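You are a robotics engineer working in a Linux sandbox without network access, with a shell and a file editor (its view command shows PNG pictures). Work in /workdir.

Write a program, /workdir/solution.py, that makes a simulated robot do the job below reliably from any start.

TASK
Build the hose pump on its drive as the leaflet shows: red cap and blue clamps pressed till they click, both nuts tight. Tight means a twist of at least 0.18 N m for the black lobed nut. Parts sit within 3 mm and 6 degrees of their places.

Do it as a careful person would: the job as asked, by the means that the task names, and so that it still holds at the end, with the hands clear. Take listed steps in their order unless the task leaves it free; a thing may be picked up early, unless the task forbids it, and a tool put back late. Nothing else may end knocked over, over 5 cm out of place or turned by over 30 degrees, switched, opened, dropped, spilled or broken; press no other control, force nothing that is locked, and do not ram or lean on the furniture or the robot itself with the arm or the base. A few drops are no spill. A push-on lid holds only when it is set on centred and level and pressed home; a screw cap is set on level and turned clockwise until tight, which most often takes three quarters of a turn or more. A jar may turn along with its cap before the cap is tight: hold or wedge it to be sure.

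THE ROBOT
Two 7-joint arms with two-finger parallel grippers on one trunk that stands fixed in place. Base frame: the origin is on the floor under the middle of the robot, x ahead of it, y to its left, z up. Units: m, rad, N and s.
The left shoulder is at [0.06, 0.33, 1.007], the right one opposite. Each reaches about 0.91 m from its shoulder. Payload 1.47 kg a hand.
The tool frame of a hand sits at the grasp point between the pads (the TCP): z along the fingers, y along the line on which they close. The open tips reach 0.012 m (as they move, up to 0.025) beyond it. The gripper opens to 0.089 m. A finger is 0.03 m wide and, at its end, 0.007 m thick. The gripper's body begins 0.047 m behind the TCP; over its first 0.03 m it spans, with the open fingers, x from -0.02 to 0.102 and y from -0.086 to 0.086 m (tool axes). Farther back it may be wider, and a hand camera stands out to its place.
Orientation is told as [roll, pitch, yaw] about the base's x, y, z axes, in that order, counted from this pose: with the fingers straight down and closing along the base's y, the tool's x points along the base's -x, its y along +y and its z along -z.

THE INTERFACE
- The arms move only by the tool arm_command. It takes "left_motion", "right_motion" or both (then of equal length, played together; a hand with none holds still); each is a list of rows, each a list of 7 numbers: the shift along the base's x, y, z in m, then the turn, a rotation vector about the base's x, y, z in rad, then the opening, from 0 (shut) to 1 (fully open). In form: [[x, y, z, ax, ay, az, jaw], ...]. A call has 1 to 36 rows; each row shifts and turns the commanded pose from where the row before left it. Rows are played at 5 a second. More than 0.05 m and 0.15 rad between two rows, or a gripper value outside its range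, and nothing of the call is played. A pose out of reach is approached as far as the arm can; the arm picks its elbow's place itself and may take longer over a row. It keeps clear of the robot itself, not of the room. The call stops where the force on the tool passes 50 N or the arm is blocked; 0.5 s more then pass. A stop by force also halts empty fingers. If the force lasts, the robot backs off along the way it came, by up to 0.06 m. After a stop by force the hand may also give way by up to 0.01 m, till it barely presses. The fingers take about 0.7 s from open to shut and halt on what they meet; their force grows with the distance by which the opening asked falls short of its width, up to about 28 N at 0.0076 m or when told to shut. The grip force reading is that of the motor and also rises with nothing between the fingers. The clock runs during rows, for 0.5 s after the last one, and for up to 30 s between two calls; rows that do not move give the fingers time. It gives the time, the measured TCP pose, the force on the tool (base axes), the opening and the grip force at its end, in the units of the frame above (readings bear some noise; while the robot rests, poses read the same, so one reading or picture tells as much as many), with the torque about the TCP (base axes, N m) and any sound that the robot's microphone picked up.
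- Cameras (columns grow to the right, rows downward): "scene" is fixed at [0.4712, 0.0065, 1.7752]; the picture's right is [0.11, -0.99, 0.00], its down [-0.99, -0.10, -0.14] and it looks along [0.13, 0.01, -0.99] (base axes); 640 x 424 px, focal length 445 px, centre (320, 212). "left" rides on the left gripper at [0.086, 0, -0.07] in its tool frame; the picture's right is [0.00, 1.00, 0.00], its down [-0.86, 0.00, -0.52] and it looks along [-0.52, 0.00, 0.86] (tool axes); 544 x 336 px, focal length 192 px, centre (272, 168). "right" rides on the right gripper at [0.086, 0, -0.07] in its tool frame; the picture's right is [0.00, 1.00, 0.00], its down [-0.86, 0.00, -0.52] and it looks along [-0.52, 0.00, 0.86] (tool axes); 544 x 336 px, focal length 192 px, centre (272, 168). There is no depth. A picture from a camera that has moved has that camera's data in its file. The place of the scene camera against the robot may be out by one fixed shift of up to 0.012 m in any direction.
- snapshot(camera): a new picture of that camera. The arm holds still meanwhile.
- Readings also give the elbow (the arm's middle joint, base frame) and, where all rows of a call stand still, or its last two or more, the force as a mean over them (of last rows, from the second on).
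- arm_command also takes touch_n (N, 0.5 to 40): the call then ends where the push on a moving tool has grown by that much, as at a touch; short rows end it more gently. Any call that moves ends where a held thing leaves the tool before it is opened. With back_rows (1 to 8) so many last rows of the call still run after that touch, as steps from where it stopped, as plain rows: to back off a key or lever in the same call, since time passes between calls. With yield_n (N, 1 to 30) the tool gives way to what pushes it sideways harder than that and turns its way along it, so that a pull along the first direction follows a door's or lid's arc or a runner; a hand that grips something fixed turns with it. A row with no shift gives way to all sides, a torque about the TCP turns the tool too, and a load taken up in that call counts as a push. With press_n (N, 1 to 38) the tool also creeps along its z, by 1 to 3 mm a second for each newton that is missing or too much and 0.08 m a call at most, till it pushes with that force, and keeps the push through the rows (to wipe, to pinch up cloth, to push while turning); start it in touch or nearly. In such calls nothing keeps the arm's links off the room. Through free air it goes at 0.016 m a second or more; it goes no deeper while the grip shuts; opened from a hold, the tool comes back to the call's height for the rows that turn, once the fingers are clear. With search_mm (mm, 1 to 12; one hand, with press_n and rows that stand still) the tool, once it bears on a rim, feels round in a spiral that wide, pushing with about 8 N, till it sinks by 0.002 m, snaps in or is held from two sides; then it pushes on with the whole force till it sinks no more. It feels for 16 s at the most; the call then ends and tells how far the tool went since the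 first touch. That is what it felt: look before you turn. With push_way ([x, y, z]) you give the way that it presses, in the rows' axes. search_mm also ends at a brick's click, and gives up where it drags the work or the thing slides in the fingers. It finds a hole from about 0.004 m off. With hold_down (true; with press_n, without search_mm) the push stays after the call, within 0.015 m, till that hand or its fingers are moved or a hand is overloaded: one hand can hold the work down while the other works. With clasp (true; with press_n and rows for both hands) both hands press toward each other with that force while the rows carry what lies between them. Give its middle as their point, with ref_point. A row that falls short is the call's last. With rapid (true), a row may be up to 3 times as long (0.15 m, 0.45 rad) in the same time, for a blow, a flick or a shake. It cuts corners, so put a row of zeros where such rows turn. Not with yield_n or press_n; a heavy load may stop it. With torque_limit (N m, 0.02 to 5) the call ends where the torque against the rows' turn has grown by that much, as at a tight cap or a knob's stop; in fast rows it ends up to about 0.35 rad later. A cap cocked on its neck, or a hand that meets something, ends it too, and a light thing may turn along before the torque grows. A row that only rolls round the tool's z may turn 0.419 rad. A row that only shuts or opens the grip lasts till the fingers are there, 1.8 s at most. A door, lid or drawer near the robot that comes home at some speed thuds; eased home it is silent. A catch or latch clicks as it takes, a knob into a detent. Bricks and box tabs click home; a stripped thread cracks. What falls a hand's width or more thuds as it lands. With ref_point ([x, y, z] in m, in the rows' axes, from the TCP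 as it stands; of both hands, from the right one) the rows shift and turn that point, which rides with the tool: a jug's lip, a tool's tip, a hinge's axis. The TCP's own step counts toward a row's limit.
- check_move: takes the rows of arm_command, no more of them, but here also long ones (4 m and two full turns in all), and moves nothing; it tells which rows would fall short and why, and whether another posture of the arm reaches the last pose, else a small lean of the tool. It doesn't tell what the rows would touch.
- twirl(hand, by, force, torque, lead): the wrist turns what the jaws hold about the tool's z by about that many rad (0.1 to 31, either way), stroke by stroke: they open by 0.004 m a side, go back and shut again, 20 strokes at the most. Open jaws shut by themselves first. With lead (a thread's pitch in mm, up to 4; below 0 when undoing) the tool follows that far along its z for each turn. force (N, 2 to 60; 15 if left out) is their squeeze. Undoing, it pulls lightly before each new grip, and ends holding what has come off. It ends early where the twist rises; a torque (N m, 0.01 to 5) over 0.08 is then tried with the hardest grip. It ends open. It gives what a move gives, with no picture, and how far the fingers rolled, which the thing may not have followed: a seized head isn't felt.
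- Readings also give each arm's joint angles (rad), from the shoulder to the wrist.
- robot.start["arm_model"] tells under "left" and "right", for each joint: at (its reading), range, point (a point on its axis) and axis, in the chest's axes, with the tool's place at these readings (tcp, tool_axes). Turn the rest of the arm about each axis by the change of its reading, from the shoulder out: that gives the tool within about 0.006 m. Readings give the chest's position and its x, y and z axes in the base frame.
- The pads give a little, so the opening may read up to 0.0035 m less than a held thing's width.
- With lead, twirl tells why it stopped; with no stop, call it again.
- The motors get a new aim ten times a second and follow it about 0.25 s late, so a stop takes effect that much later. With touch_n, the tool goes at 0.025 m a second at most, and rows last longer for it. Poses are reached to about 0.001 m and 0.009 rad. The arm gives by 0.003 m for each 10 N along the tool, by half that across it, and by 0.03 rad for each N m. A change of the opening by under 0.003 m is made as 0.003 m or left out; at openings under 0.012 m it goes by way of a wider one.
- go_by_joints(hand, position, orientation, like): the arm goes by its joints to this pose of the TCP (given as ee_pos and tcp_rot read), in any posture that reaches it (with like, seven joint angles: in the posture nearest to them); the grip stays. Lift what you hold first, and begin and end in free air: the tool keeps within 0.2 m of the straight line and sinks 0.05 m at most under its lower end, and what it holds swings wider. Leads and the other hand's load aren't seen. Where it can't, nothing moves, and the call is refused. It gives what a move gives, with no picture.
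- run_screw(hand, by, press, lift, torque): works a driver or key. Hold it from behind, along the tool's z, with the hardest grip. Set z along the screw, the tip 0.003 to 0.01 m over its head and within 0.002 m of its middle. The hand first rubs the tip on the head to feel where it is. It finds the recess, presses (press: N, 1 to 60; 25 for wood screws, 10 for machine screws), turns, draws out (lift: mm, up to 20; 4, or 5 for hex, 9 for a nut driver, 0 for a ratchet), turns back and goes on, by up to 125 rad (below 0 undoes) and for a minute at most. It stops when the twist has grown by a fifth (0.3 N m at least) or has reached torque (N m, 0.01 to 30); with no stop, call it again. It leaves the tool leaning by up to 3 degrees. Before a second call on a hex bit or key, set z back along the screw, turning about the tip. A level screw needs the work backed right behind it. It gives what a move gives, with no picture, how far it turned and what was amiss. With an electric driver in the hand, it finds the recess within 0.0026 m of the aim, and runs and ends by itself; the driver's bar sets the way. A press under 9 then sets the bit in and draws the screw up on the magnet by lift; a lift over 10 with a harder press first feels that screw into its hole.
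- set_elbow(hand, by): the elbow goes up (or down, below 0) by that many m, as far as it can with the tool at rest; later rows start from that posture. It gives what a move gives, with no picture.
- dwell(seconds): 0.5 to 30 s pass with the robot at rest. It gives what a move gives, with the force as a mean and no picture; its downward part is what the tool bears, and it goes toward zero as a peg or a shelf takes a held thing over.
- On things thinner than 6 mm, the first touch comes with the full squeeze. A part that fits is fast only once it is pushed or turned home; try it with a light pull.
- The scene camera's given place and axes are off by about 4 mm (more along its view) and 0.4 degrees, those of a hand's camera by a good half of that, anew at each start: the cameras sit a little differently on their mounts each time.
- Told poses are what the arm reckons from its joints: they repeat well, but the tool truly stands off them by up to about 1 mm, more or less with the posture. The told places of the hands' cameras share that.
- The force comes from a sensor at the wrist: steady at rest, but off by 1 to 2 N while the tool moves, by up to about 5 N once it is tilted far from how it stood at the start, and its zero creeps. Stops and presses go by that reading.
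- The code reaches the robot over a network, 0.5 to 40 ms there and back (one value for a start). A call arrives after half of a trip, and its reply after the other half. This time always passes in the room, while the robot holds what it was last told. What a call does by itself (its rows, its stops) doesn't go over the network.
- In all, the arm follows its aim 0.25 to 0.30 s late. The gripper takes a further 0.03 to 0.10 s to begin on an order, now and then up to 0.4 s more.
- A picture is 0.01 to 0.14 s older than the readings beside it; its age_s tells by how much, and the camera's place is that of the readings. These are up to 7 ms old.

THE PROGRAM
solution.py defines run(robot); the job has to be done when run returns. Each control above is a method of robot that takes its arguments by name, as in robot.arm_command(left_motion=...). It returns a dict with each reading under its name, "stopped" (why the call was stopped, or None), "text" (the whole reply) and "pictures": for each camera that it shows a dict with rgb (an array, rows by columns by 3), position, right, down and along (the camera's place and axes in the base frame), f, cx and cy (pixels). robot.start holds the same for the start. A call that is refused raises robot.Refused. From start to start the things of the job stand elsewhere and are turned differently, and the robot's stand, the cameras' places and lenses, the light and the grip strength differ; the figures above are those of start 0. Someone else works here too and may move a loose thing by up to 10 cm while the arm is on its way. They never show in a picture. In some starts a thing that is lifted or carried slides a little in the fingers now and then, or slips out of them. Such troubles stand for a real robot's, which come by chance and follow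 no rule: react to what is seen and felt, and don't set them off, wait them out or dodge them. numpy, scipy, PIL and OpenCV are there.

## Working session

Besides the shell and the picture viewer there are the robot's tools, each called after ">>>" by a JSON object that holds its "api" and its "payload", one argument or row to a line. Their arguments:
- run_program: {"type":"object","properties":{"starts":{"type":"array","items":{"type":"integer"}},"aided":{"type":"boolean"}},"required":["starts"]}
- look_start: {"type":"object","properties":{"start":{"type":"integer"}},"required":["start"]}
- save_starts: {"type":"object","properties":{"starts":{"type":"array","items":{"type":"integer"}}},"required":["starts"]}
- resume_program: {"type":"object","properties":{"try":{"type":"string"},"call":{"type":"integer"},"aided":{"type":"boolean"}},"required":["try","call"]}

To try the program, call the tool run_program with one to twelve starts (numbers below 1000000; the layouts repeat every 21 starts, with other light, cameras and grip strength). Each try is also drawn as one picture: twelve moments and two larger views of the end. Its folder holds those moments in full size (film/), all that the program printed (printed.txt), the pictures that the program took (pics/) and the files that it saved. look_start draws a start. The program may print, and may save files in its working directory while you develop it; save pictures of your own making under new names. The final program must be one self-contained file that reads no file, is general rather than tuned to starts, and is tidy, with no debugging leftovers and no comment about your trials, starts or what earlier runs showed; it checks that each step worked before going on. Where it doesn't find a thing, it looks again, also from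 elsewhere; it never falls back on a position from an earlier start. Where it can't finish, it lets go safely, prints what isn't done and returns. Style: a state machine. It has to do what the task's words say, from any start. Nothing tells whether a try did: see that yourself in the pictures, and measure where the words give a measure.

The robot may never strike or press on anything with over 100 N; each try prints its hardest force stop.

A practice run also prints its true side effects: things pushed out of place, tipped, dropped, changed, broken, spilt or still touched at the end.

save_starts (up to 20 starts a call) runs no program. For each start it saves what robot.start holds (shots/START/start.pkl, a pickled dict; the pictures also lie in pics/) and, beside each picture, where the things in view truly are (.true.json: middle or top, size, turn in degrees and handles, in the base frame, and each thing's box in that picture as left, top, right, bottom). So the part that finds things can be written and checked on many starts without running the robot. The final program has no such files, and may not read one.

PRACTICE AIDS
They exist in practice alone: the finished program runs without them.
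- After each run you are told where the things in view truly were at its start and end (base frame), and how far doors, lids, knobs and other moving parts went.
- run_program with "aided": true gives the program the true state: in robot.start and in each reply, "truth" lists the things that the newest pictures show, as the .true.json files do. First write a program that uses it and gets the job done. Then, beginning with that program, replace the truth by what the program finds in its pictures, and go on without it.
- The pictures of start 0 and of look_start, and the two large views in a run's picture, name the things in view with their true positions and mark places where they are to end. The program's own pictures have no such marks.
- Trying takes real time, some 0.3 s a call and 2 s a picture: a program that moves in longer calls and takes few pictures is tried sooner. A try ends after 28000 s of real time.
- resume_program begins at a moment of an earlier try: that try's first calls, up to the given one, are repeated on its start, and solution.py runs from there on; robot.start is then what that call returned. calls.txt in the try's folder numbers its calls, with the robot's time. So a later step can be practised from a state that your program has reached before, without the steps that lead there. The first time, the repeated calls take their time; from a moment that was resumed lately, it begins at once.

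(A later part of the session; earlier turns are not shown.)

```bash
cd /workdir; cat src/d_fit.py src/e_find.py
```

```text
# ---------------------------------------------------------------- fitting shapes to pictures

def lookup(image, uv):
    """Bilinear reading of an image at (rows, columns, 2) places."""
    return cv2.remap(image, uv.astype(np.float32), None, cv2.INTER_LINEAR, borderMode=cv2.BORDER_REPLICATE)


class View:
    """A picture, the place of its camera, and the solids that ride along and hide things in it."""

    def __init__(self, picture, told, mount=Pose(), screens=()):
        self.picture, self.rgb = picture, np.asarray(picture["rgb"])
        self.f = picture["f"]
        self.centre = np.array([picture["cx"], picture["cy"]]) - 0.5
        self.told, self.mount, self.screens = told, mount, list(screens)

    @property
    def pose(self):
        return self.told @ self.mount

    @cached_property
    def slopes(self):
        image = cv2.GaussianBlur(self.rgb.astype(np.float32), (0, 0), 0.6)
        return cv2.Scharr(image, -1, 1, 0) / 32, cv2.Scharr(image, -1, 0, 1) / 32

    @cached_property
    def grain(self):
        return max(0.8, float(np.median(length(self.slopes[0]))))

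    @cached_property
    def tints(self):
        """Lightness, red over green, and green over blue of each pixel, against the bench."""
        patch = at_height(Chart((0.55, -0.4), (0.8, 0.6), 0.01).xy.reshape(-1, 2), BENCH_Z)
        uv = self.project(patch[self.shows(patch)])
        bench = np.median(lookup(self.rgb, uv[None])[0] if len(uv) > 30 else self.rgb.reshape(-1, 3), 0)
        ratios = np.log((cv2.GaussianBlur(self.rgb.astype(np.float32), (0, 0), 0.6) + 8) / (bench + 8))
        return (ratios @ np.array([[1 / 3, 1 / 3, 1 / 3], [1, -1, 0], [0, 1, -1]]).T).astype(np.float32)

    def likeness(self, kind, uv):
        """From 0 to 1, how much these places have the kind's colour."""
        tints, (low, high) = lookup(self.tints, uv), kind.tint
        beyond = np.maximum(np.maximum(low - tints, tints - high), 0) / np.float32([0.08, 0.03, 0.03])
        return np.exp(-0.5 * (beyond ** 2).sum(-1))

    def project(self, points):
        local = self.pose.inverse()(points)
        return self.centre + self.f * local[..., :2] / np.maximum(local[..., 2:], 1e-3)

    def pixel(self, point):
        """The size of a pixel at this point of the room."""
        return max(self.pose.inverse()(point)[2], 0.04) / self.f

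    def inside(self, uv, margin=3):
        height, width = self.rgb.shape[:2]
        return (uv > margin).all(-1) & (uv < (width - 1 - margin, height - 1 - margin)).all(-1)

    def shows(self, points, solids=()):
        """Which points lie in the picture and behind none of the solids."""
        shown, eye = self.inside(self.project(points)), self.pose.t
        for prisms, pose in [*solids, *self.screens]:
            back = pose.inverse()
            for prism in prisms:
                shown &= ~prism.blocks(back(points), back(eye))
        return shown

    def colour(self, thing, others=()):
        """How much of the thing's colour is seen where it should be, and what share of it is in view."""
        points = thing.face
        shown = self.shows(points, others)
        if not shown.any():
            return 0.0, 0.0
        return float(self.likeness(thing.kind, self.project(points[shown])[None]).mean()), float(shown.mean())

    def contrast(self, uv, normals, offsets):
        """The picture's slope across and along an edge, at these offsets from it in pixels."""
        spots = uv[:, None] + normals[:, None] * offsets[:, None]
        tangents = outward(normals)[:, None]
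        slope_u, slope_v = (sum(lookup(s, spots + k * tangents) for k in (-1, 0, 1)) / 3 for s in self.slopes)
        return (length(slope_u * normals[:, None, :1] + slope_v * normals[:, None, 1:]),
                length(slope_u * tangents[..., :1] + slope_v * tangents[..., 1:]))


class Edges:
    """The edges of a solid that a view should show, as points in the solid's own frame."""

    def __init__(self, view, prisms, pose, others=()):
        self.view = view
        eye = pose.inverse()(view.pose.t)
        found = [edge for prism in prisms for edge in prism.edges(eye, view.pixel(pose((prism.low + prism.high) / 2)))]
        points, ways, weights = (np.concatenate(column) for column in zip(*found))
        shown = view.shows(pose(points), [(prisms, pose), *others])
        self.points, self.ways, self.weights = points[shown], ways[shown], weights[shown]

    def match(self, pose, spread):
        """The points in the room, their normals in the picture, the offsets to its edges, and their worth."""
        view, world = self.view, pose(self.points)
        uv = view.project(world)
        normals = outward(unit(view.project(pose(self.points + 0.5 * MM * self.ways)) - uv))
        offsets = np.arange(-math.ceil(4 * spread) - 1, math.ceil(4 * spread) + 2) * 0.5
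        across, along = view.contrast(uv, normals, offsets)
        before, here, after = across[:, :-2], across[:, 1:-1], across[:, 2:]
        clear = np.maximum(here - along[:, 1:-1] - view.grain, 0)
        worth = clear / (clear + 4 * view.grain) * (here >= before) * (here > after)
        best = np.argmax(worth * np.exp(-0.5 * (offsets[1:-1] / spread) ** 2), 1)
        before, here, after, worth = (a[np.arange(len(best)), best] for a in (before, here, after, worth))
        vertex = 0.25 * (before - after) / np.minimum(before - 2 * here + after, -1e-6)
        offset = offsets[1:-1][best] + np.clip(vertex, -0.25, 0.25)
        return world, normals, offset, self.weights * worth * np.exp(-0.5 * (offset / spread) ** 2)

    def equations(self, pose, spread):
        """How each offset changes with a shift and turn of the solid and of the camera; offsets; worth."""
        world, normals, offset, worth = self.match(pose, spread)
        camera = self.view.pose
        local = camera.inverse()(world)
        rate = at_height(normals, -(normals * local[:, :2]).sum(1) / local[:, 2]) * self.view.f / local[:, 2:]
        pull = rate @ camera.R.T
        return np.hstack([pull, np.cross(world - pose.t, pull), -rate, -np.cross(local, rate)]), offset, worth


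def slack(x, y, z, roll, pitch, yaw):
    """How far a guess may be out, from mm and degrees."""
    return np.array([x * MM, y * MM, z * MM, roll * DEG, pitch * DEG, yaw * DEG]) + 1e-7


FIXED = slack(0, 0, 0, 0, 0, 0)


def fit(views, prisms, guess, free, others=(), spreads=(3, 2, 1.5, 1, 1), axes=np.eye(3), mount_free=FIXED):
    """The pose near the guess at which the solid's edges agree best with the views, and the share that agree.

    With mount_free, the views' common camera mount is corrected along with it.
    """
    frame = np.eye(12)
    frame[:3, :3] = frame[3:6, 3:6] = axes
    stiffness = np.diag(np.concatenate([free, mount_free]) ** -2)
    pose, mount, moved, support = guess, views[0].mount, np.zeros(12), 0.0
    for index, spread in enumerate(spreads):
        if index % 3 == 0:
            edges = [found for found in (Edges(view, prisms, pose, others) for view in views) if len(found.points)]
            if not edges:
                break
        rates, offsets, worth = (np.concatenate(column) for column in zip(*(e.equations(pose, spread) for e in edges)))
        support = worth.sum() / (sum(found.weights.sum() for found in edges) + 2)
        rates, worth = rates @ frame, worth * 2 / spread ** 2
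        step = np.linalg.solve(rates.T @ (rates * worth[:, None]) + stiffness,
                               rates.T @ (worth * offsets) - stiffness @ moved)
        moved += step
        pose = guess.shifted(axes @ moved[:3]).turned(axes @ moved[3:6])
        if mount_free is not FIXED:
            for view in views:
                view.mount = mount @ Pose(turn(moved[9:]), moved[6:9])
    return pose, support


def best_of(views, prisms, guesses, free, others=()):
    """The fit that agrees best, from several guesses."""
    return max((fit(views, prisms, guess, free, others, (5, 4, 3, 2, 1.5, 1, 1)) for guess in guesses),
               key=lambda tried: tried[1])


# ---------------------------------------------------------------- finding things on the bench

SEEN = 0.38
WORK_LOW, WORK_HIGH = np.array([0.3, -0.6]), np.array([1.0, 0.8])


class Chart:
    """A square grid over a part of the bench; columns run along x and rows along y."""

    def __init__(self, low, high, cell):
        self.low, self.cell = np.array(low), cell
        self.xy = np.stack(np.meshgrid(*(np.arange(a, b, cell) for a, b in zip(low, high))), -1)

    def read(self, image, xy):
        return lookup(image, ((xy - self.low) / self.cell)[None])[0]

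    def edge_field(self, view, z):
        """Where the grid at this height lies in the view, and the doubled direction of the edges there."""
        uv = view.project(at_height(self.xy, z))
        image = cv2.GaussianBlur(lookup(view.rgb.astype(np.float32), uv), (0, 0), 0.8)
        gx, gy = cv2.Scharr(image, -1, 1, 0) / 32, cv2.Scharr(image, -1, 0, 1) / 32
        scale = view.inside(uv) / ((gx * gx + gy * gy).sum(2) + (3 * view.grain) ** 2)
        return uv, np.float32((gx * gx - gy * gy).sum(2) * scale), np.float32((2 * gx * gy).sum(2) * scale)

    def mean_over(self, image, xy, weights):
        """For each cell, the weighted mean of the image over these offsets from it."""
        cells = np.round(xy / self.cell).astype(int)
        half = np.abs(cells).max()
        kernel = np.zeros((2 * half + 1,) * 2, np.float32)
        np.add.at(kernel, (cells[:, 1] + half, cells[:, 0] + half), weights / len(cells))
        return cv2.filter2D(image, -1, kernel, borderType=cv2.BORDER_CONSTANT)


def peaks(view, chart, kind, height, outline, ways, inner, yaws, count):
    """Level poses at which an outline shows at this height, with the kind's colour inside; the likeliest first."""
    uv, straight, slanted = chart.edge_field(view, BENCH_Z + height)
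    colour = np.float32(view.likeness(kind, uv) * view.inside(uv))
    best, best_yaw = np.zeros_like(colour), np.zeros_like(colour)
    for yaw in yaws:
        spin = turn(UP * yaw)[:2, :2].T
        doubled = 2 * (np.arctan2(ways[:, 1], ways[:, 0]) + yaw + QUARTER)
        edges = (chart.mean_over(straight, outline @ spin, np.cos(doubled))
                 + chart.mean_over(slanted, outline @ spin, np.sin(doubled)))
        score = edges * chart.mean_over(colour, inner @ spin, 1.0)
        best_yaw[score > best] = yaw
        best = np.maximum(best, score)
    for _ in range(count):
        peak = np.unravel_index(best.argmax(), best.shape)
        if best[peak] < 0.12:
            return
        yield Pose.level(*chart.xy[peak], BENCH_Z, best_yaw[peak])
        cv2.circle(best, peak[::-1], round(min(1.2 * length(outline).max(), 30 * MM) / chart.cell), 0, -1)


def best_fit(views, kind, guesses, hiders=lambda pose: ()):
    """The thing on the bench, from whichever guess leads to the best agreement of its edges."""
    free = slack(5, 5, 0, 0, 0, 10)
    tries = [fit(views, kind.prisms, guess, free, hiders(guess), (2, 1.5, 1)) for guess in guesses]
    best = max(tries, key=lambda tried: tried[1])[0]
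    return Thing(kind, *fit(views, kind.prisms, best, free, hiders(best), (1.5, 1, 1)))


def lines_across(view, kind, span, near, far, count):
    """Straight edges of this length that run across the robot's front with the kind's colour behind them."""
    line = np.stack([np.zeros(100), np.linspace(-span / 2, span / 2, 100)], 1)
    return peaks(view, Chart((near, -0.5), (far, 0.8), 3 * MM), kind, 0.0, line, np.tile(Y[:2], (100, 1)),
                 line + (0.012, 0), np.arange(-30 * DEG, 30 * DEG, 0.008 / span), count)


def find_front(view):
    """A pose on the bench's front edge, with its x pointing into the bench."""
    return next(lines_across(view, BENCH, 0.9, 0.25, 0.7, 1), None)


def find_leaflet(view):
    """The leaflet, by its foot line and then by its whole outline."""
    guesses = [line @ Pose(t=Y * aside * MM) @ Y_UP
               for line in lines_across(view, LEAFLET, 0.42, 0.65, 1.15, 50) for aside in range(-24, 25, 8)]
    return best_fit([view], LEAFLET, guesses) if guesses else None


def rated(view, thing, others):
    """The thing, with its score lowered where its colour, or the bench round it, is not seen."""
    colour, share = view.colour(thing, others)
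    round_it = at_height(thing.middle[:2] + circle(thing.kind.radius + 7 * MM), BENCH_Z)
    round_it = round_it[view.shows(round_it, [thing.solid, *others])]
    setting = view.likeness(BENCH, view.project(round_it)[None]).mean() if len(round_it) else 0
    thing.score *= colour * min(1, 3 * share) * min(1, 1.3 * setting)
    return thing


def guesses_at(kind, spot):
    """The poses that a thing found at this spot may have."""
    yaws = [0, HALF] if kind.period == FULL else np.arange(0, kind.period + 1e-6, 10 * DEG)
    return [spot.turned(UP * yaw) for yaw in yaws]


def lies_at(kind, xy):
    """The poses in which a thing may have come to rest at this spot after a fall."""
    return [kind.resting(turn(UP * yaw) @ lie, xy) for lie in (np.eye(3), *kind.falls)
            for yaw in np.arange(0, FULL if abs(lie[2, 2]) < 0.5 else kind.period + 1e-6, 20 * DEG)]


def find_things(view, kind, low, high, known, riders=(), upset=False):
    """The things of one kind that the view shows between two corners of the bench, the surest first.

    riders: solids that stand on such a thing, in its own frame.
    upset: whether such a thing may have fallen over.
    """
    def hiders(pose):
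        return [thing.solid for thing in known] + [(prisms, pose @ place) for prisms, place in riders]

    face = kind.prisms[0]
    loops = [loop for prism in kind.prisms if abs(prism.z1 - face.z1) < 10 * MM for loop in prism.loops]
    outlines = [along_outline(loop, 2 * MM) for loop in loops if np.ptp(loop, axis=0).max() > 10 * MM]
    outline, ways = (np.vstack(column) for column in zip(*outlines))
    chart = Chart(low, high, 3 * MM if kind.large else 2 * MM)
    steps = math.ceil(FULL * length(outline).max() / (2.5 * chart.cell)) if kind.period == FULL else 1
    spots = peaks(view, chart, kind, face.z1, outline, ways, face.marrow[:, :2],
                  np.arange(steps) * FULL / steps, 3 * kind.count + 3)
    things = [best_fit([view], kind, guesses_at(kind, spot) + (lies_at(kind, spot.t[:2]) if upset else []), hiders)
              for spot in spots]
    things = [rated(view, thing, hiders(thing.pose)) for thing in things]
    found = []
    for thing in sorted(things, key=lambda thing: -thing.score):
        behind = thing.face + 0.1 * unit(thing.face - view.pose.t)
        taken = [other.solid for other in (*known, *found) if other.kind is kind]
        if thing.score > SEEN and view.shows(behind, taken).sum() > 0.7 * view.shows(behind).sum():
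            found.append(thing)
    return found
```

```bash
cd /workdir; cat src/f_arm.py
```

```text
# ---------------------------------------------------------------- the arms

class Setback(Exception):
    """Something did not go as planned."""


JAW = 0.089
TRAVEL_Z = 0.885
CARRY_HEIGHT, CARRY_ROOM, CARRY_STEP = 0.02, 0.012, 0.02
UPPER_ARM, FOREARM, WRIST_OFFSET, HAND_LENGTH = 0.2977, 0.3512, 0.076, 0.2468
FOREARM_RADIUS = 0.11
GENTLE = 4 * MM
PRESSES = [10, 18, 25, 31, 36, 38, 38]
MAX_STRETCH = 0.641
MAX_TWIST = 2.7
PARK_AZIMUTH = 70 * DEG
PARK_JOINTS = [-PARK_AZIMUTH, -0.26, 0, 2.19, 0, 1.21, 0]
HAND_CAMERA = Pose(Rotation.from_matrix(np.array([[0, 1, 0], [-0.856, 0, -0.517], [-0.517, 0, 0.856]]).T).as_matrix(),
                   (0.086, 0, -0.07))


def tip_reach(opening):
    """How far the fingertips stand out beyond the TCP; they swing on links."""
    return (math.sqrt(55 ** 2 - (opening / MM / 2 - 9) ** 2) - 30) * MM


@lru_cache(maxsize=None)
def hand_blocks(opening_mm):
    """The hand as blocks (x, y and z ranges in the tool frame): fingers, linkage, palm, body, plug, camera."""
    gap, tip = opening_mm / 2, tip_reach(opening_mm * MM) / MM
    one_side = [((-15.5, 15.5), (gap, gap + 7), (tip - 42, tip)),
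                ((-9, 9), (gap + 7, gap + 13), (tip - 42, tip - 14)),
                ((-19, 19), (gap, gap + 19), (-47, tip - 40)),
                ((-12, 12), (gap + 19, 0.8 * gap + 54), (-77, tip - 52))]
    blocks = [block for x, y, z in one_side for block in ((x, y, z), (x, (-y[1], -y[0]), z))]
    return np.array(blocks + [((-22, 22), (-53, 53), (-77, -45)), ((-38, 38), (-58, 58), (-290, -77)),
                              ((-64, -38), (-20, 20), (-130, -88)), ((22, 103), (-22, 22), (-105, -47))])


@lru_cache(maxsize=None)
def hand_screens(opening_mm):
    """The parts of the hand that its own camera sees."""
    return [Prism(box(x[1] - x[0] + 2, y[1] - y[0] + 2, x.mean(), y.mean()), z[0], z[1])
            for x, y, z in hand_blocks(opening_mm)[:-3]]


def tool_pose(position, facing, tilt=0.0):
    """The fingers down with the camera toward a bearing, then tilted so that the camera rises."""
    x = math.cos(tilt) * heading(facing) + math.sin(tilt) * UP
    y = heading(facing - QUARTER)
    return Pose(np.array([x, y, np.cross(x, y)]).T, position)


def facing_of(tool):
    return bearing(tool.R[:, 1]) + QUARTER


def spun(tool, angle):
    return tool.turned(tool.R[:, 2] * angle)


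def eased(count):
    """Shares of a move done after each row; the fastest row covers no more than one part in count."""
    speeds = np.array([0.3, 0.7, *[1.0] * max(count - 2, 0), 0.7, 0.3] if count > 1 else [0.6, 0.4])
    return np.cumsum(speeds) / speeds.sum()


class Arm:
    def __init__(self, robot, name):
        self.robot, self.name = robot, name
        self.side = 1 if name == "left" else -1
        self.shoulder = np.add(robot.start["chest position"], robot.start["arm_model"][name]["point"][0])
        self.mount, self.calibrated = Pose(), False
        self.opening, self.load, self.parked = JAW, None, False
        self.clicked = self.popped = False
        self.note(robot.start)

    # what the arm can reach

    def azimuth(self, tool):
        return bearing(tool.t - self.shoulder)

    def twist(self, tool):
        return wrap(facing_of(tool) - self.azimuth(tool))

    def posture(self, tool):
        """With the elbow up: the distance from shoulder to wrist, the wrist's bend and roll, wrist and elbow."""
        axis = tool.R[:, 2]
        flange, elbow = tool.t - HAND_LENGTH * axis, self.shoulder
        for _ in range(2):
            side = unit(elbow - flange - axis * (axis @ (elbow - flange)))
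            wrist = flange + WRIST_OFFSET * side
            span = length(wrist - self.shoulder)
            way = (wrist - self.shoulder) / span
            along = min((span ** 2 + UPPER_ARM ** 2 - FOREARM ** 2) / (2 * span), UPPER_ARM)
            elbow = self.shoulder + along * way + math.sqrt(UPPER_ARM ** 2 - along ** 2) * unit(UP - way * way[2])
        bend = math.atan2((elbow - wrist) @ side, (wrist - elbow) @ axis)
        return span, bend, math.atan2(side @ tool.R[:, 1], -side @ tool.R[:, 0]), wrist, elbow

    def reaches(self, tool, strain=0):
        """Whether the arm gets there; with a strain of 1 it may use up the margin that plans leave."""
        span, bend, roll, _, _ = self.posture(tool)
        return (span < MAX_STRETCH + strain * 4 * MM and bend > 0.45 - strain * 0.05
                and max(abs(roll), abs(self.twist(tool))) < MAX_TWIST + strain * 0.08)

    def pulled_in(self, tool):
        for _ in range(4):
            tool = tool.shifted(-heading(self.azimuth(tool)) * max(0, self.posture(tool)[0] - MAX_STRETCH + 2 * MM))
        return tool

    def room(self, tool, opening, points):
        """The least distance from hand and forearm to these points."""
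        if not len(points):
            return math.inf
        blocks = hand_blocks(round(opening / MM)) * MM
        local = tool.inverse()(points)
        local = local[(np.abs(local[:, :2]) < 0.13).all(1), None]
        gaps = length(np.maximum(np.maximum(blocks[:, :, 0] - local, local - blocks[:, :, 1]), 0))
        _, _, _, wrist, elbow = self.posture(tool)
        forearm = [point for point in np.linspace(wrist, elbow, 6) if point[2] < 0.99]
        return min([gaps.min(initial=0.03)] + [length(points - point).min() - FOREARM_RADIUS for point in forearm])

    @staticmethod
    def spare_height(tool, opening):
        """How much lower the hand could be without coming too near the bench; the fingertips may come nearest."""
        blocks = hand_blocks(round(opening / MM)) * MM
        lowest = tool.t[2] + (blocks * tool.R[2, :, None]).min(2).sum(1) - BENCH_Z
        return min(lowest[:2].min() - 0.5 * MM, lowest[2:].min() - 6 * MM)

    def height_over(self, tool, points):
        """The TCP's height at which the hand and its load, turned as in this pose, pass over the points."""
        load = self.load.held(self.load.kind.hull)
        blocks = np.vstack([hand_blocks(round(self.width / MM)) * MM, [np.stack([load.min(0), load.max(0)], 1)]])
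        local, up = tool.inverse()(points)[:, None], np.where(np.abs(tool.R[2]) < 1e-9, 1e-9, tool.R[2])
        a, b = (local - blocks[:, :, 0] + CARRY_ROOM) / up, (local - blocks[:, :, 1] - CARRY_ROOM) / up
        enter, leave = np.minimum(a, b).max(2), np.maximum(a, b).min(2)
        return tool.t[2] + leave[enter < leave].max(initial=BENCH_Z + CARRY_HEIGHT - tool(load)[:, 2].min())

    # moving

    def note(self, reply):
        """Keeps the readings of a reply."""
        def read(name):
            return reply[f"{self.name}_{name}"]
        self.pose = Pose(Rotation.from_euler("xyz", read("tcp_rot")).as_matrix() @ np.diag([-1, 1, -1]), read("ee_pos"))
        self.width, self.joints, self.elbow = read("width"), np.array(read("joint angles")), read("elbow")
        self.clicked |= any(sound in str(reply.get("heard")) for sound in ("snap", "click"))
        self.popped |= "pop" in str(reply.get("heard"))
        return reply

    def play(self, rows, **options):
        """Plays rows of shift and turn. Tells whether a stop that was asked for ended them."""
        self.parked = False
        rows = [[*map(float, row), float(self.opening / JAW)] for row in rows]
        for first in range(0, len(rows), 36):
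            reply = self.note(self.robot.arm_command(**{f"{self.name}_motion": rows[first:first + 36]}, **options))
            if self.load and self.width < self.load.width - 5 * MM:
                self.load = None
                raise Setback("the part slipped out of the fingers")
            if reply["stopped"] and options:
                return True
            if reply["stopped"] or "out of reach" in reply["text"]:
                raise Setback(f"the {self.name} arm was stopped: {reply['stopped'] or 'out of reach'}")
        return False

    def between(self, start, goal, step):
        """Poses along a straight line, turning the way that keeps the wrist within its range."""
        swing = self.twist(goal) + self.azimuth(goal) - self.twist(start) - self.azimuth(start)
        rest = start.turn_to(goal.turned(-UP * swing))
        count = math.ceil(max(length(goal.t - start.t) / step, (abs(swing) + length(rest)) / 0.14))
        return [start.turned(rest * share).turned(UP * swing * share).shifted((goal.t - start.t) * share)
                for share in eased(count)]

    def follow(self, poses):
        self.play([np.append(b.t - a.t, a.turn_to(b)) for a, b in zip(poses, poses[1:])] + [np.zeros(6)])

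    def move(self, *goals, step=0.045):
        poses = [self.pose]
        for goal in goals:
            if goal is goals[-1] or length(goal.t - poses[-1].t) > 5 * MM or length(poses[-1].turn_to(goal)) > 0.05:
                poses += self.between(poses[-1], goal, step)
        self.follow(poses)

    def spin(self, angle):
        """Rolls about the tool's own axis."""
        shares = np.diff(eased(math.ceil(abs(angle) / 0.4)), prepend=0)
        self.play([np.append(np.zeros(3), self.pose.R[:, 2] * angle * share) for share in shares] + [np.zeros(6)])

    def lower(self, legs, touch):
        """Goes straight down in legs of (distance, step). Tells whether a touch ended it."""
        rows = []
        for distance, step in legs:
            count = math.ceil(distance / step)
            rows += [np.append(-UP * distance / count, np.zeros(3)) for _ in range(count)]
        return bool(rows) and self.play(rows, touch_n=touch)

    def feel_in(self):
        """Lets a part that bears on a rim feel round for its way in."""
        self.play([np.zeros(6)] * 5, press_n=12, search_mm=3)

    def held_fast(self):
        """Whether the load stays down under a light pull."""
        before = self.pose.t[2]
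        return self.play([np.append(UP * MM, np.zeros(3))] * 6, touch_n=4) and self.pose.t[2] < before + 3 * MM

    def press_home(self, part, R):
        """Presses on a part with the shut fingertips, harder and harder. Tells whether it clicked."""
        over = Pose(R, at_height(part.middle[:2], part.hull[:, 2].max() + 0.036))
        height = max(self.pose.t[2], over.t[2])
        self.move(*(Pose(pose.R, at_height(pose.t[:2], height)) for pose in (self.pose, over)), over, step=GENTLE)
        self.set_jaws(0)
        self.clicked = False
        for force in PRESSES if self.lower([(0.016, 1.5 * MM)], touch=3) else ():
            if not self.clicked:
                self.play([np.zeros(6)] * 8, press_n=force, yield_n=4)
        return self.clicked

    def raise_elbow(self):
        """With the hand tilted, a low elbow would bring the forearm down on things."""
        short = self.posture(self.pose)[-1][2] - self.elbow[2]
        if short > 0.015 and self.pose.lean < HALF - 25 * DEG:
            self.note(self.robot.set_elbow(hand=self.name, by=float(short)))

    def overhead(self, tool):
        """The same pose at a height where the hand and its load pass over everything."""
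        lowest = tool.t[2] - 0.03
        if self.load:
            lowest = min(lowest, self.load.in_hand(tool).hull[:, 2].min())
        return self.pulled_in(tool.shifted(UP * max(0, TRAVEL_Z - lowest)))

    def travel(self, goal):
        """Up, across with the fingers down, and down to the goal."""
        def ways_up(tool):
            raised = self.overhead(tool)
            return [raised, self.overhead(tool_pose(raised.t, facing_of(tool)))]
        way = [*ways_up(self.pose), *ways_up(goal)[::-1]]
        if goal.lean < HALF - 25 * DEG:
            self.move(*way)
            self.raise_elbow()
            way = []
        self.move(*way, goal)

    def carry(self, goal, points):
        """Takes the load to the goal no higher than what stands between asks for, so that it cannot fall far."""
        line = [self.pose] + self.between(self.pose, goal, CARRY_STEP)
        needs, rows = np.array([self.height_over(pose, points) for pose in line]), np.arange(len(line))
        needs[[0, -1]] = np.maximum(needs[[0, -1]], (self.pose.t[2], goal.t[2]))
        heights = (needs - CARRY_STEP * np.maximum(np.abs(rows[:, None] - rows) - 1, 0)).max(1)
        line = [Pose(pose.R, at_height(pose.t[:2], z)) for pose, z in zip(line, heights)]
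        if all(self.reaches(pose, strain=1) for pose in line):
            self.follow([self.pose, *self.between(self.pose, line[0], CARRY_STEP), *line[1:],
                         *self.between(line[-1], goal, CARRY_STEP)])
        else:
            self.travel(goal)

    def twirl(self, by, torque):
        """Screws on what is between the fingers, or undoes it. Tells how far they rolled, and why they stopped."""
        reply = self.note(self.robot.twirl(hand=self.name, by=float(np.clip(by, -31, 31)), force=15, torque=torque,
                                           lead=math.copysign(1.0, by)))
        self.opening = self.width
        return abs(reply["fingers rolled"]), reply["stopped"]

    def set_jaws(self, opening):
        self.opening = min(opening, JAW)
        self.play([np.zeros(6)] * 2)

    def release(self, extra):
        self.load = None
        self.set_jaws(self.width + extra)

    def take_again(self, grip):
        self.load = grip
        self.set_jaws(0)

    def park(self):
        """Goes to the robot's side, out of the cameras' way, and takes the posture with the elbow up."""
        if self.parked:
            return
        azimuth = self.side * PARK_AZIMUTH
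        goal = tool_pose(self.shoulder + 0.4 * heading(azimuth), azimuth)
        if self.pose.t[2] < 0.99:
            self.travel(goal)
        if np.abs(self.joints - PARK_JOINTS).max() > 0.35:
            self.note(self.robot.go_by_joints(hand=self.name, position=goal.t.tolist(),
                                              orientation=[0, 0, wrap(azimuth + HALF)], like=PARK_JOINTS))
        self.parked = True

    def look(self):
        picture = self.robot.snapshot(camera=self.name)["pictures"][self.name]
        screens = [(hand_screens(round(self.width / MM)), self.pose)]
        if self.load:
            screens.append(self.load.in_hand(self.pose).solid)
        return View(picture, self.pose @ HAND_CAMERA, self.mount, screens)

    def own_view(self, view):
        """The same picture in the tool's frame, to see what the fingers hold."""
        return View(view.picture, HAND_CAMERA, self.mount, [(view.screens[0][0], Pose())])
```

```bash
cd /workdir; cat src/g_plan.py
```

```text
# ---------------------------------------------------------------- the leaflet's steps, and how to grip for them

class Step:
    """One part and its seat, on the drive or on the rotor.

    entry: how far over its seat the part first meets what guides it.
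    turns: in how many ways, turned about the upright, it fits there.
    """

    def __init__(self, kind, xy, z, entry, turns, on_rotor=False):
        self.kind, self.entry, self.on_rotor = kind, entry * MM, on_rotor
        lie = Y_UP @ Pose(t=(0, 16.5 * MM, -6 * MM)) if kind is CLAMP else Pose()
        self.seats = [Pose.level(*np.multiply(xy, MM), z * MM, k * FULL / turns) @ lie for k in range(turns)]


STEPS = [Step(ROTOR, (0, 0), DECK + 2, 52.5, 4),
         *(Step(ROLLER, xy, 5, 28, 24, on_rotor=True) for xy in PINS),
         Step(PLATE, (0, 0), 26, 27, 4, on_rotor=True),
         Step(CAP, (0, 0), 103, 9.5, 24),
         *(Step(CLAMP, xy, DECK, 9, 2) for xy in SOCKETS),
         Step(TRACK, (0, 0), DECK, 51.5, 1),
         Step(COVER, (0, 0), DECK + 36, 15.5, 1),
         *(Step(NUT, xy, DECK + 41, 10.5, 24) for xy in STUDS)]
PUMP = np.vstack([DRIVE.hull] + [(STEPS[0].seats[0] if step.on_rotor else Pose())(step.seats[0](step.kind.hull))
                                 for step in STEPS])
GAP_TO_TAKE, GAP_TO_LEAVE = 16 * MM, 5 * MM
HOVER = 0.05
TILTS = [0, 10, 20, 30, 38, 45]
RINGS = [(0.38, 0.68), (0.68, 0.78), (0.78, 1.2)]


def first(options):
    return next(filter(None, options), None)


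def best_first(rated_options):
    return [option for _, option in sorted(rated_options, key=lambda pair: -pair[0])]


def gap_to(corners, thing):
    """How far a thing lies from the patch of bench that these points span."""
    patch = cv2.convexHull(np.float32(corners[:, :2]))
    return -cv2.pointPolygonTest(patch, tuple(map(float, thing.middle[:2])), True) - thing.kind.radius


class Grip:
    """A way for one arm to hold a thing.

    tool: the tool's pose for it.
    held, seen: the thing's pose in the tool's frame, and how that appears to the hand's camera.
    """

    def __init__(self, arm, thing, pinch, facing, tilt):
        self.arm, self.kind, self.pinch, self.width = arm, thing.kind, pinch, pinch.width
        self.facing, self.tilt = facing, tilt
        centre = thing.pose(pinch.centre)
        corner = math.copysign(15 * MM, -tilt)
        ahead = corner * max(0.0, 1 - abs(tilt) / (45 * DEG))
        if tilt > 50 * DEG:
            ahead = 2 * MM if thing.up[2] < -0.9 else -4 * MM
        floor = thing.hull[:, 2].min() + (thing.kind.tips if thing.upright else 1.5 * MM)
        tool = tool_pose(at_height((centre + ahead * heading(facing))[:2], floor), facing, tilt)
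        self.tool = tool @ Pose(t=(-corner, 0, -tip_reach(pinch.width)))
        self.held = self.seen = self.tool.inverse() @ thing.pose

    def renewed(self, thing):
        """The same grip on the thing as it is now known to lie."""
        across = bearing(thing.pose.R @ self.pinch.axis)
        return Grip(self.arm, thing, self.pinch, self.facing + wrap(across + QUARTER - self.facing, HALF), self.tilt)

    def resembles(self, other):
        return (other.arm is self.arm and length(self.tool.t - other.tool.t) < 0.03
                and length(self.tool.turn_to(other.tool)) < 12 * DEG)

    def shut_on(self, thing, tool):
        """Notes where the thing lies in the hand once the fingers have pushed it to their middle."""
        held = tool.inverse() @ thing.pose
        centre, across = held(self.pinch.centre), held.R @ self.pinch.axis
        if self.pinch.flat:
            held = held.turned(np.cross(across, Y) * np.sign(across[1]), centre)
        self.held = held.shifted(-Y * centre[1])

    def in_hand(self, tool):
        return Thing(self.kind, tool @ self.held)

    def tool_at(self, pose):
        """The tool's pose when the held thing has this pose."""
        return pose @ self.held.inverse()


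class Plan:
    """To take a thing with a grip and bring it to a pose: on the bench, or as the seat of a step."""

    def __init__(self, thing, grip, goal, seat=None):
        self.thing, self.grip, self.goal, self.seat = thing, grip, goal, seat


class Bench:
    """What is known to stand where, and what the arms can do about it."""

    def __init__(self, left, right):
        self.left, self.arms = left, (left, right)
        self.front = self.leaflet = self.drive = None
        self.loose, self.built, self.doubted, self.failed_grips, self.upset = [], {}, [], [], set()

    @contextmanager
    def attempt(self, grip):
        """Counts the grip as failed, unless what is done with it runs to its end."""
        self.failed_grips.append(grip)
        yield
        self.failed_grips.pop()

    def on_drive(self, step, pose):
        """A pose of a step's part, which is kept relative to what carries it, in the drive's frame."""
        return self.built[STEPS[0]] @ pose if step.on_rotor else pose

    def riders(self):
        return [(step.kind, self.on_drive(step, pose)) for step, pose in self.built.items()]

    def assembly(self):
        return [self.drive] + [Thing(kind, self.drive.pose @ pose) for kind, pose in self.riders()]

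    def things(self, without=None):
        things = [self.leaflet, *(self.assembly() if self.drive else ()), *self.loose]
        return [thing for thing in things if thing is not None and thing is not without]

    def solids(self, without=None):
        return [thing.solid for thing in self.things(without)]

    def points(self, without=None):
        return np.vstack([np.zeros((0, 3))] + [thing.hull for thing in self.things(without)])

    def seat(self, step, index=0):
        return self.drive.pose @ self.on_drive(step, step.seats[index])

    def square_rotor(self):
        """The rotor's pose on the drive in the middle of its play on the shaft."""
        return min(STEPS[0].seats, key=lambda seat: length(seat.turn_to(self.built[STEPS[0]])))

    def missing(self, *kinds):
        return sum(kind.count for kind in kinds) - sum(thing.kind in kinds for thing in self.things())

    def find_setting(self, view):
        self.front, self.leaflet = find_front(view) or self.front, find_leaflet(view) or self.leaflet

    def follow_drive(self, view, distance):
        """Whether the view shows the drive, where it was or up to some distance from there."""
        low, high = WORK_LOW, WORK_HIGH
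        if self.drive:
            pose, support = fit([view], *self.drive.solid, slack(10, 10, 1, 0, 0, 4), self.solids(without=self.drive),
                                (10, 6, 4, 3, 2, 1.5, 1))
            if support > 0.4:
                self.drive.pose = Pose.level(*pose.t[:2], BENCH_Z, pose.yaw)
                return True
            low, high = np.maximum(low, pose.t[:2] - distance), np.minimum(high, pose.t[:2] + distance)
        found = find_things(view, DRIVE, low, high, [self.leaflet] if self.leaflet else [],
                            [(kind.prisms, pose) for kind, pose in self.riders()])
        if found:
            self.drive = self.drive or found[0]
            self.drive.pose = found[0].pose
        return bool(found)

    def observe(self, view, low, high, doubted=()):
        """Brings up to date what lies loose between two corners of the bench."""
        for thing in [thing for thing in self.loose if (low < thing.middle[:2]).all() and (thing.middle[:2] < high).all()]:
            others = self.solids(without=thing)
            if view.colour(thing, others)[1] > 0.8:
                seen = Thing(thing.kind, *fit([view], *thing.solid, slack(6, 6, 0, 0, 0, 10), others, (5, 3, 2, 1.5, 1, 1)))
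                if seen.score * (0.7 + view.colour(seen, others)[0]) > SEEN:
                    thing.pose = seen.pose
                elif view.colour(thing, others)[0] < 0.5 or thing.kind is PLATE:
                    self.loose.remove(thing)
        for kind in PARTS:
            if self.missing(kind):
                found = [thing for thing in find_things(view, kind, low, high, self.things(), upset=kind in self.upset)
                         if all(length(thing.middle - spot) > 0.02 for spot in doubted)]
                self.loose += found[:self.missing(kind)]

    def check_lie(self, views, thing):
        """Sees which way up a thing lies that may have fallen over."""
        others = self.solids(without=thing)
        kept, other = (best_fit(views, thing.kind, guesses, lambda _: others)
                       for guesses in ([thing.pose], lies_at(thing.kind, thing.middle[:2])))
        thing.pose = (other if other.score > kept.score + 0.03 else kept).pose

    def ease(self, arm, tool, opening, points, need, rise=HOVER):
        """How comfortable a pose is for an arm, in mm of room less penalties; None if it will not do."""
        if not (arm.reaches(tool) and arm.reaches(tool.shifted(UP * rise)) and arm.spare_height(tool, opening) > 0):
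            return None
        room = arm.room(tool, opening, points)
        if room < need:
            return None
        span, _, roll, _, _ = arm.posture(tool)
        return min(room, 15 * MM) / MM - 0.4 * roll ** 2 - max(0, span - 0.62) / (4 * MM)

    def rated_grips(self, thing, arms, tilts, points, need):
        """The grips with which the thing can be taken where it lies, each with how comfortable it is."""
        pinches = [pinch for pinch in thing.kind.pinches if abs(thing.pose.R[2] @ pinch.axis) < 0.12]
        for tilt, arm, pinch, side in product(tilts, arms, pinches, (-1, 1)):
            grip = Grip(arm, thing, pinch, bearing(thing.pose.R @ pinch.axis) + side * QUARTER, tilt * DEG)
            opening, failures = pinch.width + GAP_TO_TAKE, sum(map(grip.resembles, self.failed_grips))
            ease = self.ease(arm, grip.tool, opening, points, need)
            if ease is not None and failures < 2 and arm.room(grip.tool, opening, thing.hull) > 1 * MM:
                yield ease - 0.12 * abs(tilt) - 20 * failures, grip

    def grips(self, thing, arms, tilts, points=None):
        """The grips with which the thing can be taken among the others, the most comfortable first."""
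        points = self.points(without=thing) if points is None else points
        return best_first(self.rated_grips(thing, arms, tilts, points, 4 * MM))

    def hemmed_in(self, thing, drive, need):
        """Whether the pump, once it is built at this pose, would keep both hands from the thing."""
        return not any(self.rated_grips(thing, self.arms, TILTS, drive(PUMP), need))

    def building(self, thing, step):
        """A plan that takes the thing straight to its seat, if the left arm can do that."""
        points = self.points(without=thing)
        for grip in self.grips(thing, [self.left], [0]) if thing.upright else ():
            options = []
            for index in range(len(step.seats)):
                tool = grip.tool_at(self.seat(step, index))
                ease = self.ease(self.left, tool, grip.width + GAP_TO_LEAVE, points, 0.8 * MM, step.entry + 0.01)
                if ease is not None:
                    options.append((ease, index))
            if options:
                index = max(options)[1]
                return Plan(thing, grip, self.seat(step, index), index)
        return None

    def spots(self, thing, arm, reach, ring, taken):
        """Places for the thing within this arm's reach and a ring round the left shoulder, the roomiest first."""
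        xy = Chart((0.3, -0.35), (0.85, 0.6), 0.01).xy.reshape(-1, 2)
        far, radius = length(xy - self.left.shoulder[:2]), thing.kind.radius
        room, inland = taken.query(xy)[0], self.front.inverse()(at_height(xy, 0.0))[:, 0]
        usable = ((np.minimum(room, inland) > 0.65 * radius + 0.015) & (far > ring[0]) & (far < ring[1])
                  & (length(xy - arm.shoulder[:2]) < reach))
        worth = np.minimum(room - radius, 1.5 * (inland - radius)).clip(max=0.07) - 0.03 * length(xy - thing.middle[:2])
        for _ in range(8):
            if not usable.any():
                return
            best = xy[usable][worth[usable].argmax()]
            usable &= length(xy - best) > 0.04
            yield best

    def placings(self, thing, grip, ring, stand_up=False, keep_free=()):
        """Plans that set the thing down with this grip, as it lay or a quarter turn nearer to upright."""
        points, arm, tilt = self.points(without=thing), grip.arm, grip.tilt - QUARTER * stand_up
        if stand_up and grip.in_hand(tool_pose(grip.tool.t, 0, tilt)).up[2] < thing.up[2] + 0.9:
            return
        taken = cKDTree(np.vstack([points, *self.doubted, *keep_free])[:, :2])
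        for xy in self.spots(thing, arm, 0.7 + 0.2 * max(tilt, 0), ring, taken):
            options = []
            for facing in np.arange(0, FULL, 30 * DEG):
                goal = thing.kind.resting(tool_pose(grip.tool.t, facing, tilt).R @ grip.held.R, xy)
                goal = goal.shifted(UP * max(0, 0.5 * MM - arm.spare_height(grip.tool_at(goal), grip.width)))
                ease = self.ease(arm, grip.tool_at(goal), grip.width + GAP_TO_TAKE, points, 8 * MM)
                hull = goal(thing.kind.hull)
                if ease is not None and min(taken.query(hull[:, :2])[0].min(), self.front.inverse()(hull)[:, 0].min()) > 0.014:
                    options.append((ease, Plan(thing, grip, goal)))
            yield from best_first(options)

    def moves(self, thing, stand_up=False, keep_free=()):
        """Plans that take the thing to another place on the bench."""
        tried = Counter()
        for ring, grip in product(RINGS, self.grips(thing, self.arms, [60, 52] if stand_up else TILTS)):
            tried[ring, grip.arm, grip.tilt] += 1
            if tried[ring, grip.arm, grip.tilt] < 4:
                yield from self.placings(thing, grip, ring, stand_up, keep_free)

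    def route(self, thing, step, depth):
        """The first of so many moves, after which the thing can be built in, or is no longer upside down."""
        if depth == 0:
            return self.building(thing, step)
        stand_up = depth == 1 and not thing.upright
        for plan in islice(self.moves(thing, stand_up), 60):
            pose, thing.pose = thing.pose, plan.goal
            follows = (stand_up and not thing.upright) or self.route(thing, step, depth - 1)
            thing.pose = pose
            if follows:
                return plan
        return None

    def plan_for(self, step):
        """What to do next for this step."""
        if not self.within_reach(self.drive.pose, 0.69):
            return self.sliding()
        hemmed = [thing for thing in self.loose if not self.built and self.hemmed_in(thing, self.drive.pose, 6 * MM)]
        things = sorted((thing for thing in self.loose if thing.kind is step.kind),
                        key=lambda thing: (not thing.upright, length(thing.middle - self.left.shoulder)))
        return first(chain((first(self.moves(thing)) or self.freeing(thing) for thing in hemmed),
                           (self.route(thing, step, depth) for depth in range(3) for thing in things),
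                           map(self.freeing, things)))

    def freeing(self, thing):
        """A plan that moves what keeps the hands from a thing: a part beside it, or the drive while it is bare."""
        fixed = np.vstack([other.hull for other in self.things() if other not in self.loose])
        for grip in self.grips(thing, self.arms, TILTS, fixed)[:10]:
            in_way = [other for other in self.loose if other is not thing
                      and grip.arm.room(grip.tool, grip.width + GAP_TO_TAKE, other.hull) < 4 * MM]
            plan = self.clearing(in_way, [np.linspace(grip.tool.t, grip.tool(-0.15 * UP), 6)])
            if plan:
                return plan
        if not self.built and self.hemmed_in(thing, self.drive.pose, 6 * MM):
            return self.sliding(away_from=thing)
        return None

    def clearing(self, things, keep_free):
        """A plan that moves one of these things away, if all of them can be moved."""
        plans = [first(self.moves(thing, keep_free=keep_free)) for thing in things]
        return plans[0] if plans and all(plans) else None

    def within_reach(self, drive, limit):
        """Whether the left arm, fingers down, gets over the studs, the sockets and the track's legs."""
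        spots = drive(at_height(np.array(STUDS + SOCKETS + [(49, -30), (-49, -30)]) * MM, 0.0))
        return length((spots - self.left.shoulder)[:, :2]).max() < limit

    def sliding(self, away_from=None):
        """A plan that slides the drive within reach and off a thing with the least ado, or first clears its way."""
        drive, options = self.drive.pose, []
        corners = drive(at_height(DRIVE.prisms[0].loops[0], 0.0))
        gaps = {thing: gap_to(corners, thing) for thing in self.loose}
        for xy in Chart((-0.24, -0.16), (0.01, 0.17), 0.01).xy.reshape(-1, 2):
            shift = at_height(xy, 0.0)
            if not self.within_reach(drive.shifted(shift), 0.675):
                continue
            if self.front.inverse()(corners + shift)[:, 0].min() < 0.015:
                continue
            lane = np.vstack([corners, corners + shift])
            in_way = [thing for thing, gap in gaps.items() if gap_to(lane, thing) < min(gap - 1 * MM, 0.015)]
            options.append((-length(shift) - 0.04 * len(in_way), (shift, in_way)))
        options = ((shift, in_way) for shift, in_way in best_first(options)
                   if not (away_from and self.hemmed_in(away_from, drive.shifted(shift), 8 * MM)))
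        grip = first(self.grips(self.drive, [self.left], TILTS))
        plans = (self.clearing(in_way, [self.drive.hull + shift * share for share in (0.33, 0.67, 1)]) if in_way
                 else Plan(self.drive, grip, drive.shifted(shift)) for shift, in_way in islice(options, 40))
        return grip and first(plans)
```

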